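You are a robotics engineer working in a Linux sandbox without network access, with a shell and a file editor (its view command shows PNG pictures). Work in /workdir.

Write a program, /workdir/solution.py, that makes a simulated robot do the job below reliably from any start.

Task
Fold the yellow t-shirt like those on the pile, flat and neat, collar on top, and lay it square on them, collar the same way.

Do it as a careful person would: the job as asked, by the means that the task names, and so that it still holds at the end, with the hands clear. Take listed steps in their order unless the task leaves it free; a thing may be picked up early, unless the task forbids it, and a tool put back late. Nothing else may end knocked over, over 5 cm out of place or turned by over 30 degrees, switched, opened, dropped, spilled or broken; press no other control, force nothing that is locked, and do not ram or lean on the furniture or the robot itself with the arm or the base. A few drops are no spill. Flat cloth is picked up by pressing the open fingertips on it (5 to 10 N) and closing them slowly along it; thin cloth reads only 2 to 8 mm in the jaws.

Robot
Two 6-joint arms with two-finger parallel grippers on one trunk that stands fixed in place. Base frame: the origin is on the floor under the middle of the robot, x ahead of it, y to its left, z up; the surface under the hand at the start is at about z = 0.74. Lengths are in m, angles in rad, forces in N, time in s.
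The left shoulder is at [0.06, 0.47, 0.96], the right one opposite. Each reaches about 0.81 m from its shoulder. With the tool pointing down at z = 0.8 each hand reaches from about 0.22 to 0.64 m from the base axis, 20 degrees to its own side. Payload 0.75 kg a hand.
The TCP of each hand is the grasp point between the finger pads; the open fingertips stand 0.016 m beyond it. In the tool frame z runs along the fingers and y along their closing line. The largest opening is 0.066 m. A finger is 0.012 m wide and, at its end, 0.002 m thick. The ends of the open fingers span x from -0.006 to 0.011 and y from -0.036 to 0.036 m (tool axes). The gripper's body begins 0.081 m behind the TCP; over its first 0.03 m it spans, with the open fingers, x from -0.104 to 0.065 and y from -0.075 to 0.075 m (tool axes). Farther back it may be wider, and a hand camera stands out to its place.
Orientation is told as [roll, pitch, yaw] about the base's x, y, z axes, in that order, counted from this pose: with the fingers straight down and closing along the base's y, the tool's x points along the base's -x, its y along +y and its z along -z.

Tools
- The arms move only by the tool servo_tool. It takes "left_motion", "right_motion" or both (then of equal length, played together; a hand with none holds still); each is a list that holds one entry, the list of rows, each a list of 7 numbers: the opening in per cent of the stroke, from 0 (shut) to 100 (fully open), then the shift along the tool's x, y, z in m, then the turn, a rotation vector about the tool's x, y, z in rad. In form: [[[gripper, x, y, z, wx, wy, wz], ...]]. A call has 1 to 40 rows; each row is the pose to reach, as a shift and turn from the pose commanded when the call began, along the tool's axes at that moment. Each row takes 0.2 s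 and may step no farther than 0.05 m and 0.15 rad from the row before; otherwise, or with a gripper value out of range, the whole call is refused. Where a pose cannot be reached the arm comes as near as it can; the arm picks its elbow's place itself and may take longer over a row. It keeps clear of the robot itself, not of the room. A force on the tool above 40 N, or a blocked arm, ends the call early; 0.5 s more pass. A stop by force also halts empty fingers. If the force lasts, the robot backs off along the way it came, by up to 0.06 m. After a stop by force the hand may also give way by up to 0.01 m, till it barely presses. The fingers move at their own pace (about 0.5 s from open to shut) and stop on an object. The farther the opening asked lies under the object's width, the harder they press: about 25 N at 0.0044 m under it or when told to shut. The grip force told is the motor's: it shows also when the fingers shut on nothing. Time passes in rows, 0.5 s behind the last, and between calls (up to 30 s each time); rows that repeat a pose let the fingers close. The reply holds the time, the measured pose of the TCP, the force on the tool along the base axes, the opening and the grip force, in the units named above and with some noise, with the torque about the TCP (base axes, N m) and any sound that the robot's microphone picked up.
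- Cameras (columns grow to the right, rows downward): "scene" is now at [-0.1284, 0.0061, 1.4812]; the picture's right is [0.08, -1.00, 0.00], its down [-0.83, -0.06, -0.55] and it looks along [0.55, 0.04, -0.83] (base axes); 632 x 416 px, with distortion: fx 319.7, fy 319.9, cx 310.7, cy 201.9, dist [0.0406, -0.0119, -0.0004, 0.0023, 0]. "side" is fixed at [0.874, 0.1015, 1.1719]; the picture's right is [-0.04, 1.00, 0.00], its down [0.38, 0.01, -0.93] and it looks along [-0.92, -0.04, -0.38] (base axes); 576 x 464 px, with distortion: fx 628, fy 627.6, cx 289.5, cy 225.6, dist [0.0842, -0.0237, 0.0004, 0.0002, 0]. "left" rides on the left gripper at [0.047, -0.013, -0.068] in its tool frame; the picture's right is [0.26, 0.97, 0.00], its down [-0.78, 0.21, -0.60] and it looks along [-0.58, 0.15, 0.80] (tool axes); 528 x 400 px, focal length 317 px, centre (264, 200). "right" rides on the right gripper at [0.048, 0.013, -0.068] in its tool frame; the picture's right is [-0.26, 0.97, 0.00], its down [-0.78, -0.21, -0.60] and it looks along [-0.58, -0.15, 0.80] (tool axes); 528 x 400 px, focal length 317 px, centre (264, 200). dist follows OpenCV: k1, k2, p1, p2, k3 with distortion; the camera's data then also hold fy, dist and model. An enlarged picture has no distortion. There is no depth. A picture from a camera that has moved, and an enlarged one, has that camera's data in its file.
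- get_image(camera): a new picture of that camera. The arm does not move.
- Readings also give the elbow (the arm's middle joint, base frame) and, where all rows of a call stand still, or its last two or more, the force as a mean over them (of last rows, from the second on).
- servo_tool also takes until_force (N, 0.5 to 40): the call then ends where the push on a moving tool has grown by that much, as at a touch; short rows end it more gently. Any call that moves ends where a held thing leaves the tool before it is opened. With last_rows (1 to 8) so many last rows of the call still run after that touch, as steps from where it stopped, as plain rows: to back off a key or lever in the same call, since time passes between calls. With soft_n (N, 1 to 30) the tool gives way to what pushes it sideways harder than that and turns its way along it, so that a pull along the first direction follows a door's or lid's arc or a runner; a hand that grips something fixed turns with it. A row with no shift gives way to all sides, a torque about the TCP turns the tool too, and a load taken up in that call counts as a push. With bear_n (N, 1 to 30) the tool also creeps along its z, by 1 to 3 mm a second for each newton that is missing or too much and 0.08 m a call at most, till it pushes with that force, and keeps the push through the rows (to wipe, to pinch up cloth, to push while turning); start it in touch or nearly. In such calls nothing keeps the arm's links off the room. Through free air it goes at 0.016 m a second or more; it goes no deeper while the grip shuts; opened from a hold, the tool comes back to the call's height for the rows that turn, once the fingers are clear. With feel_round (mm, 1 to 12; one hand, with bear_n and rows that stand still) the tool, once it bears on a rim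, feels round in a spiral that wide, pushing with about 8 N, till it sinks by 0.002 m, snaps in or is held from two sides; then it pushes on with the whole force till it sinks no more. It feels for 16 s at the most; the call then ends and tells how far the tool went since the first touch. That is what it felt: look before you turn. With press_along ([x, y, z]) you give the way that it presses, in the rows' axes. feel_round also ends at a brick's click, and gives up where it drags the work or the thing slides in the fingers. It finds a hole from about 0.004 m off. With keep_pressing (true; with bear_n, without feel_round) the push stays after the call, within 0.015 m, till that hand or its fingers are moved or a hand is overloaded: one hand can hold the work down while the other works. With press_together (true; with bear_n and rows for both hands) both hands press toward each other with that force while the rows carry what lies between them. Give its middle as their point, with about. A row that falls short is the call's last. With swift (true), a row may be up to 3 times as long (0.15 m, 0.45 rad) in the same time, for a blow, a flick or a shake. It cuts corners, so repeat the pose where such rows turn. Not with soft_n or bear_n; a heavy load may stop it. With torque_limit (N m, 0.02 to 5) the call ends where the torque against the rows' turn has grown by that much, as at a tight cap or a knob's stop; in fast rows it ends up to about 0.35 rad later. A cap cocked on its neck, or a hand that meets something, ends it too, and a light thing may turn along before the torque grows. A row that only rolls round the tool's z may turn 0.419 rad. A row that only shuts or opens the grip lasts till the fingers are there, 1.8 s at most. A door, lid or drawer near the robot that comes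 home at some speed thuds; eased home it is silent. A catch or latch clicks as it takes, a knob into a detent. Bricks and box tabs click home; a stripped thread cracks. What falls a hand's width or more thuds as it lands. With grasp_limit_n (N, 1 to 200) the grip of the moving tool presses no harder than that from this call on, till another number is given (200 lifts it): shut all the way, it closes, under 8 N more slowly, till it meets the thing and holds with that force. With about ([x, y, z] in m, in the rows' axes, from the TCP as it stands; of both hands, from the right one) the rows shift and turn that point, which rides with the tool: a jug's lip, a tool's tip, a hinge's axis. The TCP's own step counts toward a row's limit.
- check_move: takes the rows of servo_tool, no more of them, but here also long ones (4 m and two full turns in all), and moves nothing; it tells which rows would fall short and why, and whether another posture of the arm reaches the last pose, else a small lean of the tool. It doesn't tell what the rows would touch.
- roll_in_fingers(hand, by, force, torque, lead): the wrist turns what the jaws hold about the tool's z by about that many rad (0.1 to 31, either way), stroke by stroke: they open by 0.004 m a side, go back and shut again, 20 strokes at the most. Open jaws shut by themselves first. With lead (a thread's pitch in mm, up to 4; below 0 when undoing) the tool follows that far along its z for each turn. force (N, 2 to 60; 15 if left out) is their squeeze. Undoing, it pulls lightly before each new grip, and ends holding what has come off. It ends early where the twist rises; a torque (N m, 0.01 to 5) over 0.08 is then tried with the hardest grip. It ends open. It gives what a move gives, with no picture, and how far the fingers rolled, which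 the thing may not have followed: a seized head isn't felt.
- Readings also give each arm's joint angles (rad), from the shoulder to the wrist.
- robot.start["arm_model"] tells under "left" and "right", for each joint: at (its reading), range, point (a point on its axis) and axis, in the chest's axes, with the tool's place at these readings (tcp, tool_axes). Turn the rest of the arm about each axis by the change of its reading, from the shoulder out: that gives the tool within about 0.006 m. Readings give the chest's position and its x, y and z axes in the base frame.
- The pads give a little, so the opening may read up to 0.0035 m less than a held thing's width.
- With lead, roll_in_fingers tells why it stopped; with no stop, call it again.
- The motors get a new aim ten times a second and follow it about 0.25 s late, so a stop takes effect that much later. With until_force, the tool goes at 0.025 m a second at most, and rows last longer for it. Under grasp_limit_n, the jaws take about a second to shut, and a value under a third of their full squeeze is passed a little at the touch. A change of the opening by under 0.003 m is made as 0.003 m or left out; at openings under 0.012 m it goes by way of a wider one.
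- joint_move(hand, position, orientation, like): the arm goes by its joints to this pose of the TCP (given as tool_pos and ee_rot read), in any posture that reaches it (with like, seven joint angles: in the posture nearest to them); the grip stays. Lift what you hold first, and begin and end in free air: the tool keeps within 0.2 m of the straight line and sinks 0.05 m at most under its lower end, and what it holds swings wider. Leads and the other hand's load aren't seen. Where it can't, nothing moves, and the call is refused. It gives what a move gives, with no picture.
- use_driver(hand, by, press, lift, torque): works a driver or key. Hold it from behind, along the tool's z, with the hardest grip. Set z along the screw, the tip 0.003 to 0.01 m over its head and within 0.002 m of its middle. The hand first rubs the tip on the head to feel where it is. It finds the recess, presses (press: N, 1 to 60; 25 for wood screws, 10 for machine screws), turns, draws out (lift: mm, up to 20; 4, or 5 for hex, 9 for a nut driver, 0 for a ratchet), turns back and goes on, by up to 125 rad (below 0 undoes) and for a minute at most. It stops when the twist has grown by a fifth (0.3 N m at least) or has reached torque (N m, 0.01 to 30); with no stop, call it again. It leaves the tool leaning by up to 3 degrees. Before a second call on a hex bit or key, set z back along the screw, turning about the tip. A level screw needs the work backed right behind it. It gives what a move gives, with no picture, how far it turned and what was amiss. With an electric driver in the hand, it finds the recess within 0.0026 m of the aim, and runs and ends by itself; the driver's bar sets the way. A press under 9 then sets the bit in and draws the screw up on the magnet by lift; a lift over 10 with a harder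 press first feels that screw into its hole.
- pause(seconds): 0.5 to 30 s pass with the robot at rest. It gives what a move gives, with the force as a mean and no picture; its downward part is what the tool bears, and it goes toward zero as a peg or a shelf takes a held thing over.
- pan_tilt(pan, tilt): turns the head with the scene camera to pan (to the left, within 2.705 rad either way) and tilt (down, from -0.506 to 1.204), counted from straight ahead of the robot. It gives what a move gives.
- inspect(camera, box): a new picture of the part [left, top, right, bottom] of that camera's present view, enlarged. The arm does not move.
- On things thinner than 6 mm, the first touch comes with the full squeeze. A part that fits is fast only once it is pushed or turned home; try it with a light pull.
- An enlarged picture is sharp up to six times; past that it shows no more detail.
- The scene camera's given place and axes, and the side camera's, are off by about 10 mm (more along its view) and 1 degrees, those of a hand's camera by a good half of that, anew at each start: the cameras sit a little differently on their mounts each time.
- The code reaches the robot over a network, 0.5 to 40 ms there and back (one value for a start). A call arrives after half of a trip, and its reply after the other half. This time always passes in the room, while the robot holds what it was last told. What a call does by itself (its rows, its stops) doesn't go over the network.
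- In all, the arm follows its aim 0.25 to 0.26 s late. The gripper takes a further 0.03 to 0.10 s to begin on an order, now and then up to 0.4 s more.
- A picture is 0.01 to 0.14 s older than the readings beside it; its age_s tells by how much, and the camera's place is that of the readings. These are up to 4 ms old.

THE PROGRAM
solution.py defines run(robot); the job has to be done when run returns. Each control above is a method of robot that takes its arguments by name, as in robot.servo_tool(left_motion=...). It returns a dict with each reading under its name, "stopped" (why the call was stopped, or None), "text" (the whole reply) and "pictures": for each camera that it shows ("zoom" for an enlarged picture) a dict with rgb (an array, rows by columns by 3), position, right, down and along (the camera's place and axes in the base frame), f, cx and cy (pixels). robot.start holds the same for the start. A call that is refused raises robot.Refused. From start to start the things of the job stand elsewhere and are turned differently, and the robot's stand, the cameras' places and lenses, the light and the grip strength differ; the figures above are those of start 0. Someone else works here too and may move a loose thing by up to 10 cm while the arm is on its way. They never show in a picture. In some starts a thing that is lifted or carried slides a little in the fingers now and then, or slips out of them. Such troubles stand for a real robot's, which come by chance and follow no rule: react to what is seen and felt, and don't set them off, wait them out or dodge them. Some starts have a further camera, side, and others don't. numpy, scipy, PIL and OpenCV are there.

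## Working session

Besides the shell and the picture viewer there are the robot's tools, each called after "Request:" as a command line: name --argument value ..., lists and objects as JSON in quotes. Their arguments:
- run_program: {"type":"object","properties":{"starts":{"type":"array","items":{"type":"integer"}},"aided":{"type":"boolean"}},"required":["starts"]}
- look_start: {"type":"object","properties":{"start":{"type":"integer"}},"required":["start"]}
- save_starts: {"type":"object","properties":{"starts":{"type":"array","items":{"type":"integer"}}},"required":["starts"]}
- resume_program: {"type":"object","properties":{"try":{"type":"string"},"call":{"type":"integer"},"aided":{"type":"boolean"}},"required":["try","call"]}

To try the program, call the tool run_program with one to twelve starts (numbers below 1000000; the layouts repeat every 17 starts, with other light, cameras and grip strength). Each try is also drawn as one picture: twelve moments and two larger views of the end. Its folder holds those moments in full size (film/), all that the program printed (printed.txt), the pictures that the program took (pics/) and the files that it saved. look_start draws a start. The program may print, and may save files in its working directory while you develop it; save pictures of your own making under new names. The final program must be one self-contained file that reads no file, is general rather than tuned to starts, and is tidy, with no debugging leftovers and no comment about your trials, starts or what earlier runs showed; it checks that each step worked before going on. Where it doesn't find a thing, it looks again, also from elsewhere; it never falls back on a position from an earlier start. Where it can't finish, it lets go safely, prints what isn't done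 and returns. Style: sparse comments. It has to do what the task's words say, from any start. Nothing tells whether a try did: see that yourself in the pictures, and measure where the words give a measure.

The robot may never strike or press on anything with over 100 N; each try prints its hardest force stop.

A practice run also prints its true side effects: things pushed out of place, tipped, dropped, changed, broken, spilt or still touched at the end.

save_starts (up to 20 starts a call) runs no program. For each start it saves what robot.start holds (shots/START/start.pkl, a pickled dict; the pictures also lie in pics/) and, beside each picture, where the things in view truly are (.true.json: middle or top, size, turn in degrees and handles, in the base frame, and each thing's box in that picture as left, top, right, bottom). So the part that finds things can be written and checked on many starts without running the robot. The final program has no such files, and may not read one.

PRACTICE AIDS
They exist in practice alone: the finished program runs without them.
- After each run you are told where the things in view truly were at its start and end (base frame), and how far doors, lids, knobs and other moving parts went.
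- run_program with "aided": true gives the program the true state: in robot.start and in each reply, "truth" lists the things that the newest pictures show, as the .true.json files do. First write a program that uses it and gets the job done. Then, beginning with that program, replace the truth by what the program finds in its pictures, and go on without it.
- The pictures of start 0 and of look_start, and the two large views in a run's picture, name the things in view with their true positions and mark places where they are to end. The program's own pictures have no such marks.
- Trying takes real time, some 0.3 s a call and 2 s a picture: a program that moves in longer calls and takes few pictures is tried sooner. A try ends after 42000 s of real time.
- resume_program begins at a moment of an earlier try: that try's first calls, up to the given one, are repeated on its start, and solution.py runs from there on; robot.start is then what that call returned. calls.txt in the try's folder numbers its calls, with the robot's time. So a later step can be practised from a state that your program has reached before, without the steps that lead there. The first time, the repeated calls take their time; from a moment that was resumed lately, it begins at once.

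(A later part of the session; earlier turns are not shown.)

Request:
run_program --starts '[239,240,241,242,244,246,247,249,251,252,253,254]'

```text
start 239: the program ran to its end; ended at 688 s after 540 calls; force stops 0; side effects: none; picture: runs/033_start239/film.png
truly, at the start (base frame, m): yellow t-shirt middle [0.31, 0.058, 0.768], its own corners (two of the hem, then the upper outer ends) [[0.25, 0.085, 0.742], [0.266, -0.005, 0.742], [0.292, -0.037, 0.741], [0.278, 0.146, 0.741]], the middle of its top edge [0.406, 0.024, 0.742], 20% lying open
truly, at the end (base frame, m): yellow t-shirt middle [0.392, -0.461, 0.795], its own corners (two of the hem, then the upper outer ends) [[0.483, -0.397, 0.79], [0.485, -0.453, 0.797], [0.359, -0.503, 0.786], [0.343, -0.457, 0.796]], the middle of its top edge [0.484, -0.42, 0.799], 28% lying open; folded white t-shirt middle [0.401, -0.455, 0.771], turned -66.0 degrees; folded green t-shirt middle [0.399, -0.459, 0.75], turned -66.0 degrees
Setback: the sides are not folded evenly
Done: the folded shirt lies on the pile.

start 240: the program ran to its end; ended at 730 s after 604 calls; force stops 0; side effects: none; picture: runs/033_start240/film.png
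truly, at the start (base frame, m): yellow t-shirt middle [0.432, 0.026, 0.768], its own corners (two of the hem, then the upper outer ends) [[0.381, 0.067, 0.742], [0.372, -0.024, 0.742], [0.389, -0.061, 0.741], [0.424, 0.119, 0.741]], the middle of its top edge [0.515, -0.033, 0.742], 21% lying open; folded white t-shirt middle [0.43, -0.359, 0.771], turned -68.0 degrees; folded green t-shirt middle [0.428, -0.356, 0.75], turned -70.0 degrees
truly, at the end (base frame, m): yellow t-shirt middle [0.423, -0.373, 0.796], its own corners (two of the hem, then the upper outer ends) [[0.503, -0.3, 0.794], [0.508, -0.373, 0.792], [0.408, -0.439, 0.792], [0.44, -0.403, 0.814]], the middle of its top edge [0.524, -0.323, 0.791], 27% lying open; folded white t-shirt middle [0.431, -0.372, 0.771], turned -70.0 degrees; folded green t-shirt middle [0.434, -0.372, 0.75], turned -70.0 degrees
Setback: the folded shirt is not the size of the others
Setback: the sides are not folded evenly
Done: the folded shirt lies on the pile.

start 241: the program ran to its end; ended at 226 s after 224 calls; force stops 0; side effects: none; picture: runs/033_start241/film.png
truly, at the start (base frame, m): yellow t-shirt middle [0.407, 0.064, 0.768], its own corners (two of the hem, then the upper outer ends) [[0.342, 0.072, 0.742], [0.383, -0.01, 0.742], [0.417, -0.032, 0.741], [0.351, 0.139, 0.741]], the middle of its top edge [0.508, 0.058, 0.742], 20% lying open; folded white t-shirt middle [0.476, -0.321, 0.771], turned -75.0 degrees; folded green t-shirt middle [0.475, -0.312, 0.75], turned -78.0 degrees
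truly, at the end (base frame, m): yellow t-shirt middle [0.455, -0.331, 0.795], its own corners (two of the hem, then the upper outer ends) [[0.537, -0.301, 0.791], [0.546, -0.371, 0.796], [0.435, -0.359, 0.786], [0.471, -0.371, 0.802]], the middle of its top edge [0.566, -0.315, 0.785], 28% lying open; folded white t-shirt middle [0.462, -0.325, 0.771], turned -80.0 degrees; folded green t-shirt middle [0.474, -0.318, 0.75], turned -81.0 degrees
Done: the folded shirt lies on the pile.

start 242: the program ran to its end; ended at 264 s after 257 calls; force stops 0; side effects: none; picture: runs/033_start242/film.png
truly, at the start (base frame, m): yellow t-shirt middle [0.335, 0.037, 0.768], its own corners (two of the hem, then the upper outer ends) [[0.276, 0.066, 0.742], [0.288, -0.025, 0.742], [0.313, -0.057, 0.741], [0.307, 0.126, 0.741]], the middle of its top edge [0.429, -0.002, 0.742], 20% lying open; folded white t-shirt middle [0.412, -0.398, 0.771], turned -75.0 degrees; folded green t-shirt middle [0.411, -0.389, 0.75], turned -77.0 degrees
truly, at the end (base frame, m): yellow t-shirt middle [0.39, -0.413, 0.795], its own corners (two of the hem, then the upper outer ends) [[0.459, -0.358, 0.791], [0.48, -0.422, 0.796], [0.375, -0.379, 0.786], [0.402, -0.394, 0.8]], the middle of its top edge [0.503, -0.397, 0.784], 27% lying open; folded white t-shirt middle [0.402, -0.416, 0.771], turned -78.0 degrees; folded green t-shirt middle [0.403, -0.41, 0.75], turned -79.0 degrees
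Done: the folded shirt lies on the pile.

start 244: the program ran to its end; ended at 234 s after 225 calls; force stops 0; side effects: none; picture: runs/033_start244/film.png
truly, at the start (base frame, m): yellow t-shirt middle [0.37, 0.004, 0.768], its own corners (two of the hem, then the upper outer ends) [[0.32, 0.046, 0.742], [0.31, -0.045, 0.742], [0.326, -0.083, 0.741], [0.364, 0.097, 0.741]], the middle of its top edge [0.452, -0.056, 0.742], 21% lying open; folded white t-shirt middle [0.399, -0.386, 0.771], turned -114.0 degrees; folded green t-shirt middle [0.397, -0.377, 0.75], turned -116.0 degrees
truly, at the end (base frame, m): yellow t-shirt middle [0.383, -0.381, 0.795], its own corners (two of the hem, then the upper outer ends) [[0.475, -0.399, 0.793], [0.426, -0.436, 0.801], [0.37, -0.362, 0.786], [0.383, -0.423, 0.806]], the middle of its top edge [0.479, -0.434, 0.785], 27% lying open; folded white t-shirt middle [0.388, -0.385, 0.771], turned -118.0 degrees; folded green t-shirt middle [0.389, -0.381, 0.75], turned -118.0 degrees
Done: the folded shirt lies on the pile.

start 246: the program ran to its end; ended at 231 s after 224 calls; force stops 0; side effects: none; picture: runs/033_start246/film.png
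truly, at the start (base frame, m): yellow t-shirt middle [0.367, -0.008, 0.768], its own corners (two of the hem, then the upper outer ends) [[0.302, -0.014, 0.742], [0.361, -0.085, 0.742], [0.399, -0.099, 0.741], [0.296, 0.053, 0.741]], the middle of its top edge [0.468, 0.01, 0.742], 21% lying open; folded white t-shirt middle [0.512, -0.364, 0.771], turned -73.0 degrees; folded green t-shirt middle [0.51, -0.357, 0.75], turned -75.0 degrees
truly, at the end (base frame, m): yellow t-shirt middle [0.497, -0.374, 0.794], its own corners (two of the hem, then the upper outer ends) [[0.568, -0.317, 0.796], [0.578, -0.386, 0.797], [0.485, -0.372, 0.786], [0.53, -0.402, 0.799]], the middle of its top edge [0.598, -0.323, 0.784], 29% lying open; folded white t-shirt middle [0.502, -0.372, 0.771], turned -69.0 degrees; folded green t-shirt middle [0.516, -0.369, 0.75], turned -69.0 degrees
Done: the folded shirt lies on the pile.

start 247: the program ran to its end; ended at 196 s after 192 calls; force stops 0; side effects: none; picture: runs/033_start247/film.png
truly, at the start (base frame, m): yellow t-shirt middle [0.437, 0.112, 0.768], its own corners (two of the hem, then the upper outer ends) [[0.377, 0.139, 0.742], [0.393, 0.048, 0.742], [0.42, 0.017, 0.741], [0.404, 0.2, 0.741]], the middle of its top edge [0.533, 0.079, 0.742], 20% lying open; folded white t-shirt middle [0.387, -0.295, 0.771], turned -65.0 degrees; folded green t-shirt middle [0.384, -0.294, 0.75], turned -68.0 degrees
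truly, at the end (base frame, m): yellow t-shirt middle [0.378, -0.299, 0.794], its own corners (two of the hem, then the upper outer ends) [[0.45, -0.231, 0.802], [0.462, -0.298, 0.792], [0.381, -0.296, 0.79], [0.387, -0.333, 0.806]], the middle of its top edge [0.476, -0.259, 0.795], 28% lying open; folded white t-shirt middle [0.387, -0.289, 0.771], turned -69.0 degrees; folded green t-shirt middle [0.385, -0.289, 0.75], turned -70.0 degrees
Done: the folded shirt lies on the pile.

start 249: the program ran to its end; ended at 245 s after 244 calls; force stops 0; side effects: none; picture: runs/033_start249/film.png
truly, at the start (base frame, m): yellow t-shirt middle [0.479, 0.067, 0.768], its own corners (two of the hem, then the upper outer ends) [[0.414, 0.077, 0.742], [0.453, -0.006, 0.742], [0.486, -0.029, 0.741], [0.425, 0.144, 0.741]], the middle of its top edge [0.58, 0.058, 0.742], 20% lying open; folded white t-shirt middle [0.467, -0.392, 0.771], turned -119.0 degrees; folded green t-shirt middle [0.465, -0.384, 0.75], turned -121.0 degrees
truly, at the end (base frame, m): yellow t-shirt middle [0.462, -0.374, 0.795], its own corners (two of the hem, then the upper outer ends) [[0.56, -0.387, 0.795], [0.522, -0.416, 0.806], [0.443, -0.338, 0.795], [0.463, -0.372, 0.786]], the middle of its top edge [0.553, -0.424, 0.788], 25% lying open; folded white t-shirt middle [0.469, -0.385, 0.771], turned -113.0 degrees; folded green t-shirt middle [0.473, -0.386, 0.75], turned -114.0 degrees
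Done: the folded shirt lies on the pile.

start 251: the program ran to its end; ended at 243 s after 244 calls; force stops 0; side effects: none; picture: runs/033_start251/film.png
truly, at the start (base frame, m): yellow t-shirt middle [0.43, 0.149, 0.768], its own corners (two of the hem, then the upper outer ends) [[0.367, 0.166, 0.742], [0.397, 0.079, 0.742], [0.427, 0.052, 0.741], [0.385, 0.231, 0.741]], the middle of its top edge [0.53, 0.13, 0.742], 20% lying open; folded white t-shirt middle [0.503, -0.381, 0.771], turned -113.0 degrees; folded green t-shirt middle [0.501, -0.372, 0.75], turned -115.0 degrees
truly, at the end (base frame, m): yellow t-shirt middle [0.49, -0.377, 0.796], its own corners (two of the hem, then the upper outer ends) [[0.58, -0.372, 0.794], [0.56, -0.431, 0.794], [0.472, -0.38, 0.787], [0.477, -0.428, 0.811]], the middle of its top edge [0.596, -0.406, 0.785], 26% lying open; folded white t-shirt middle [0.502, -0.378, 0.771], turned -113.0 degrees; folded green t-shirt middle [0.509, -0.38, 0.75], turned -113.0 degrees
Done: the folded shirt lies on the pile.

start 252: the program ran to its end; ended at 199 s after 194 calls; force stops 0; side effects: none; picture: runs/033_start252/film.png
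truly, at the start (base frame, m): yellow t-shirt middle [0.363, 0.149, 0.768], its own corners (two of the hem, then the upper outer ends) [[0.304, 0.177, 0.742], [0.317, 0.087, 0.742], [0.342, 0.054, 0.741], [0.334, 0.238, 0.741]], the middle of its top edge [0.458, 0.111, 0.742], 20% lying open; folded white t-shirt middle [0.407, -0.255, 0.771], turned -57.0 degrees; folded green t-shirt middle [0.402, -0.256, 0.75], turned -59.0 degrees
truly, at the end (base frame, m): yellow t-shirt middle [0.409, -0.283, 0.794], its own corners (two of the hem, then the upper outer ends) [[0.469, -0.206, 0.812], [0.485, -0.266, 0.789], [0.385, -0.349, 0.801], [0.432, -0.315, 0.808]], the middle of its top edge [0.491, -0.218, 0.803], 28% lying open; folded white t-shirt middle [0.415, -0.268, 0.771], turned -63.0 degrees; folded green t-shirt middle [0.413, -0.274, 0.75], turned -64.0 degrees
Done: the folded shirt lies on the pile.

start 253: the program ran to its end; ended at 239 s after 227 calls; force stops 0; side effects: none; picture: runs/033_start253/film.png
truly, at the start (base frame, m): yellow t-shirt middle [0.389, 0.152, 0.768], its own corners (two of the hem, then the upper outer ends) [[0.327, 0.173, 0.742], [0.352, 0.085, 0.742], [0.381, 0.056, 0.741], [0.349, 0.237, 0.741]], the middle of its top edge [0.488, 0.127, 0.742], 21% lying open; folded white t-shirt middle [0.449, -0.37, 0.771], turned -99.0 degrees; folded green t-shirt middle [0.448, -0.371, 0.75], turned -102.0 degrees
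truly, at the end (base frame, m): yellow t-shirt middle [0.428, -0.373, 0.795], its own corners (two of the hem, then the upper outer ends) [[0.528, -0.377, 0.791], [0.497, -0.402, 0.801], [0.413, -0.358, 0.788], [0.428, -0.419, 0.803]], the middle of its top edge [0.532, -0.391, 0.798], 27% lying open; folded white t-shirt middle [0.434, -0.373, 0.771], turned -102.0 degrees; folded green t-shirt middle [0.44, -0.38, 0.75], turned -103.0 degrees
Done: the folded shirt lies on the pile.

start 254: the program ran to its end; ended at 537 s after 493 calls; force stops 0; side effects: none; picture: runs/033_start254/film.png
truly, at the start (base frame, m): yellow t-shirt middle [0.478, 0.121, 0.768], its own corners (two of the hem, then the upper outer ends) [[0.421, 0.152, 0.742], [0.43, 0.061, 0.742], [0.453, 0.028, 0.741], [0.453, 0.211, 0.741]], the middle of its top edge [0.571, 0.08, 0.742], 20% lying open; folded white t-shirt middle [0.46, -0.297, 0.771], turned -101.0 degrees; folded green t-shirt middle [0.459, -0.297, 0.75], turned -103.0 degrees
truly, at the end (base frame, m): yellow t-shirt middle [0.453, -0.296, 0.794], its own corners (two of the hem, then the upper outer ends) [[0.529, -0.3, 0.807], [0.535, -0.322, 0.79], [0.427, -0.293, 0.787], [0.459, -0.333, 0.8]], the middle of its top edge [0.554, -0.307, 0.786], 28% lying open; folded white t-shirt middle [0.469, -0.294, 0.771], turned -95.0 degrees; folded green t-shirt middle [0.481, -0.298, 0.75], turned -95.0 degrees
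Setback: the shirt does not lie square on the pile
Done: the folded shirt lies on the pile.
```

```bash
cd /workdir/dev; cmp ../solution.py ../runs/033_start239/solution.py && echo same; cat > ../runs/033_truth.txt <<'E'
239 0.401 -0.455 -66
240 0.431 -0.372 -70
241 0.462 -0.325 -80
242 0.402 -0.416 -78
244 0.388 -0.385 -118
246 0.502 -0.372 -69
247 0.387 -0.289 -69
249 0.469 -0.385 -113
251 0.502 -0.378 -113
252 0.415 -0.268 -63
253 0.434 -0.373 -102
254 0.469 -0.294 -95
E
python3 tow.py 033 239 240 241 242 244 246 247 249 251 252 253 254; cp s.png s1.png; python3 endm.py 033
```

```text
same
239 table [0.214 0.188] fill 0.893 | dock off [-262.    5.] ang -2 | pile [0.211 0.193] fill 0.922 skew -2 edges [[7.0, -9.0], [-9.0, -8.0]]
240 table [0.228 0.18 ] fill 0.898 | dock off [-258.   15.] ang 0 | pile [0.22 0.19] fill 0.910 skew 1 edges [[5.0, 4.0], [-4.0, 3.0]]
241 table [0.223 0.183] fill 0.890 | dock off [-267.   -7.] ang 1 | pile [0.221 0.199] fill 0.895 skew -1 edges [[1.0, -15.0], [-8.0, -5.0]]
242 table [0.23  0.184] fill 0.869 | dock off [-274.   -0.] ang 0 | pile [0.224 0.188] fill 0.899 skew -3 edges [[-2.0, 6.0], [-7.0, 1.0]]
244 table [0.209 0.177] fill 0.912 | dock off [-247.   -5.] ang 1 | pile [0.211 0.184] fill 0.918 skew -5 edges [[7.0, 1.0], [-10.0, 0.0]]
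246 table [0.223 0.19 ] fill 0.900 | dock off [-280.   -8.] ang -2 | pile [0.223 0.205] fill 0.903 skew 2 edges [[3.0, -12.0], [-3.0, 8.0]]
247 table [0.221 0.189] fill 0.880 | dock off [-266.   -6.] ang 1 | pile [0.214 0.204] fill 0.901 skew -6 edges [[4.0, -13.0], [-8.0, 0.0]]
249 table [0.222 0.174] fill 0.884 | dock off [-254.    8.] ang -1 | pile [0.222 0.178] fill 0.903 skew 1 edges [[2.0, 9.0], [-4.0, -4.0]]
251 table [0.222 0.179] fill 0.890 | dock off [-265.  -11.] ang 5 | pile [0.223 0.183] fill 0.900 skew 2 edges [[-3.0, -2.0], [-10.0, -6.0]]
252 table [0.227 0.187] fill 0.913 | dock off [-286.    5.] ang 9 | pile [0.216 0.2  ] fill 0.915 skew -3 edges [[3.0, -17.0], [-7.0, -4.0]]
253 table [0.208 0.18 ] fill 0.912 | dock off [-269.  -16.] ang 6 | pile [0.219 0.19 ] fill 0.907 skew -4 edges [[5.0, -2.0], [-2.0, 1.0]]
254 table [0.23  0.193] fill 0.903 | dock off [-272.    2.] ang -3 | pile [0.224 0.205] fill 0.909 skew -7 edges [[-12.0, -11.0], [-3.0, 5.0]]
239 size [0.214 0.188] mid [-1.  2.] turn 1 edges [[8.0, 1.0], [-9.0, 1.0]] | pile moved 11 mm -6 deg; cam 0.9 None
240 size [0.221 0.187] mid [-1.  6.] turn -2 edges [[4.0, 6.0], [-6.0, 3.0]] | pile moved 13 mm -2 deg; cam 0.3 None
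241 size [0.224 0.204] mid [-3. -3.] turn -2 edges [[1.0, -12.0], [-5.0, 6.0]] | pile moved 15 mm -5 deg; cam -1.3 None
242 size [0.226 0.195] mid [-5. 10.] turn -3 edges [[-3.0, 7.0], [-4.0, 15.0]] | pile moved 21 mm -3 deg; cam -1.3 None
244 size [0.208 0.181] mid [-4.  1.] turn -3 edges [[7.0, 3.0], [-12.0, -1.0]] | pile moved 11 mm -4 deg; cam -0.1 None
246 size [0.222 0.213] mid [-1.  6.] turn 1 edges [[3.0, -5.0], [-2.0, 17.0]] | pile moved 13 mm 4 deg; cam -1.6 the folded shirt is not the size of the others
247 size [0.215 0.204] mid [-7. -2.] turn -6 edges [[2.0, -11.0], [-9.0, 8.0]] | pile moved 6 mm -3 deg; cam 0.6 None
249 size [0.226 0.179] mid [-4.  4.] turn -2 edges [[-3.0, 9.0], [-3.0, 1.0]] | pile moved 7 mm 6 deg; cam 1.5 None
251 size [0.224 0.181] mid [-7. -0.] turn 4 edges [[-5.0, -1.0], [-12.0, -7.0]] | pile moved 3 mm 0 deg; cam 1.8 None
252 size [0.216 0.21 ] mid [-3. -9.] turn -1 edges [[4.0, -21.0], [-7.0, 4.0]] | pile moved 15 mm -6 deg; cam 0.2 None
253 size [0.221 0.192] mid [-0. -0.] turn -2 edges [[4.0, -2.0], [-4.0, 2.0]] | pile moved 16 mm -3 deg; cam -0.8 None
254 size [0.227 0.203] mid [-10.  -3.] turn -6 edges [[-12.0, -12.0], [-1.0, 4.0]] | pile moved 9 mm 6 deg; cam -1.1 None
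```

View /workdir/dev/s.png

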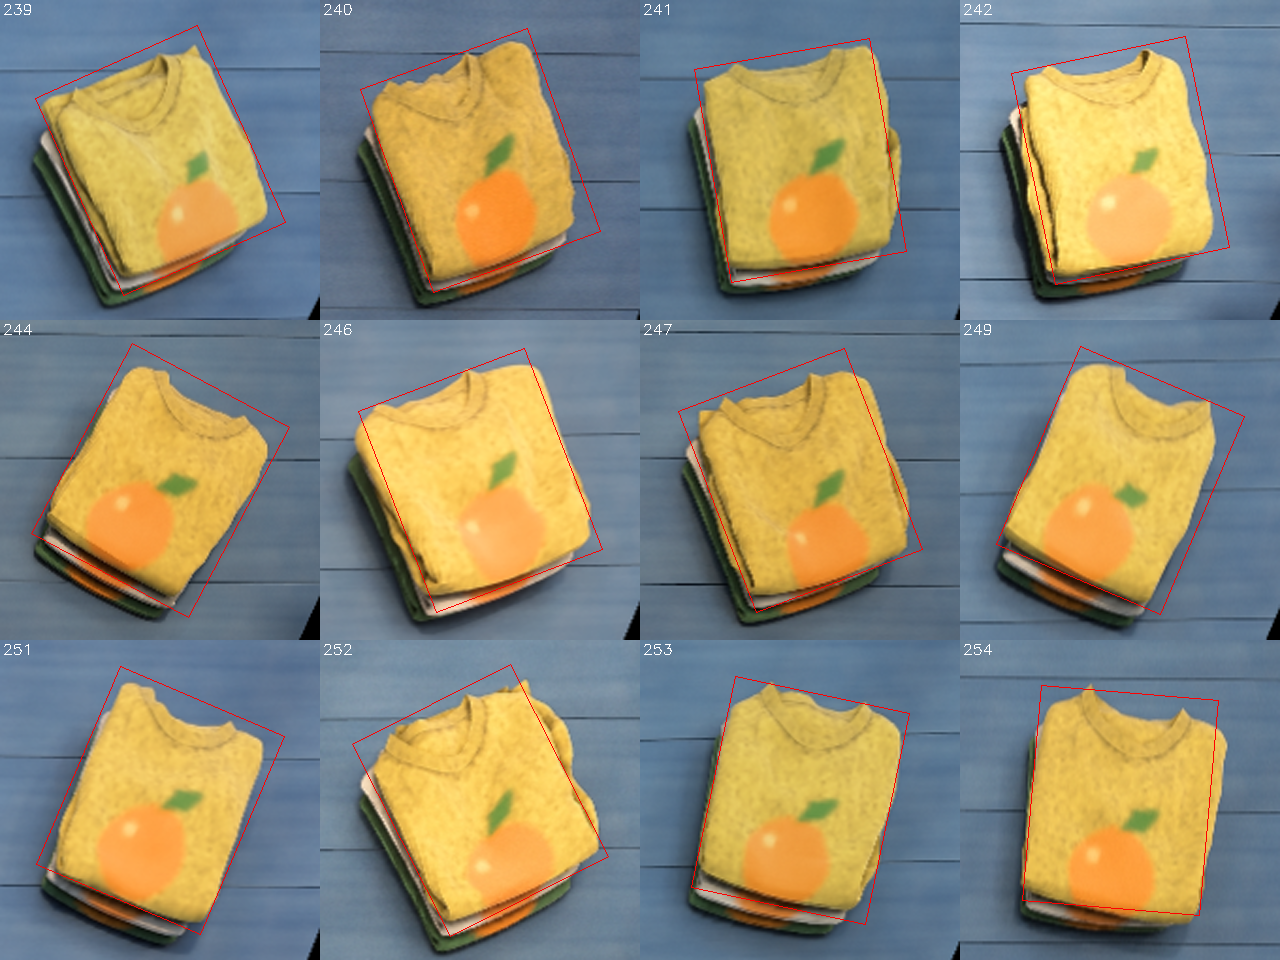

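View /workdir/dev/s1.png

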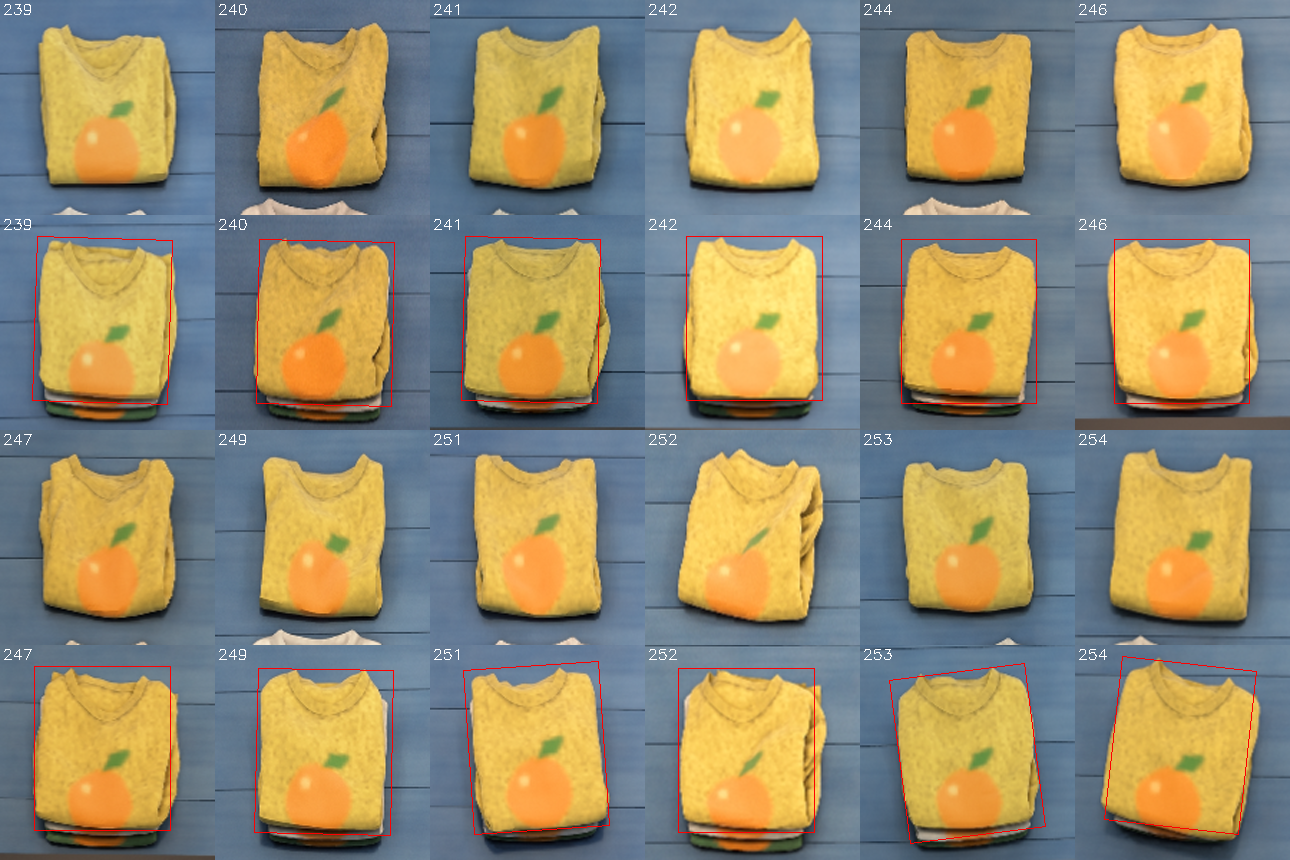

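```bash
cd /workdir; for k in 239 254; do cmp solution.py runs/033_start$k/solution.py && echo "same as tested in $k"; done; python3 -m py_compile solution.py && echo compiles; echo "leftovers:"; grep -nE "#D|log\(|open\(|imwrite|truth|pickle|json|time\.|sys\." solution.py; echo "imports and prints:"; grep -nE "^(import|from) |print\(" solution.py
```

```text
same as tested in 239
same as tested in 254
compiles
leftovers:
imports and prints:
3:from contextlib import suppress
5:import cv2
6:import numpy as np
7:from scipy.optimize import least_squares
8:from scipy.spatial import cKDTree
9:from scipy.spatial.transform import Rotation as Rot
10:from scipy.stats import theilslopes
1451:                print('Setback:', why)
1466:        print('Not done: the shirt is not folded on the pile in its place;', why)
1468:    print('Not quite done: ' + '; '.join(sorted(job.flaws)) if job.flaws else 'Done: the folded shirt lies on the pile.')
```

```bash
cd /workdir && cmp solution.py dev/clean_033.py && echo "identical to tested build"; python3 -m py_compile solution.py && echo compiles; wc -l solution.py; grep -nE "open\(|imwrite|imread|np\.load|np\.save|pickle|truth|\.save\(" solution.py; ls; ls -dt */ | head
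```

```text
identical to tested build
compiles
1468 solution.py
__pycache__
dev
pics
runs
shots
solution.py
start0
__pycache__/
runs/
dev/
shots/
pics/
start0/
```

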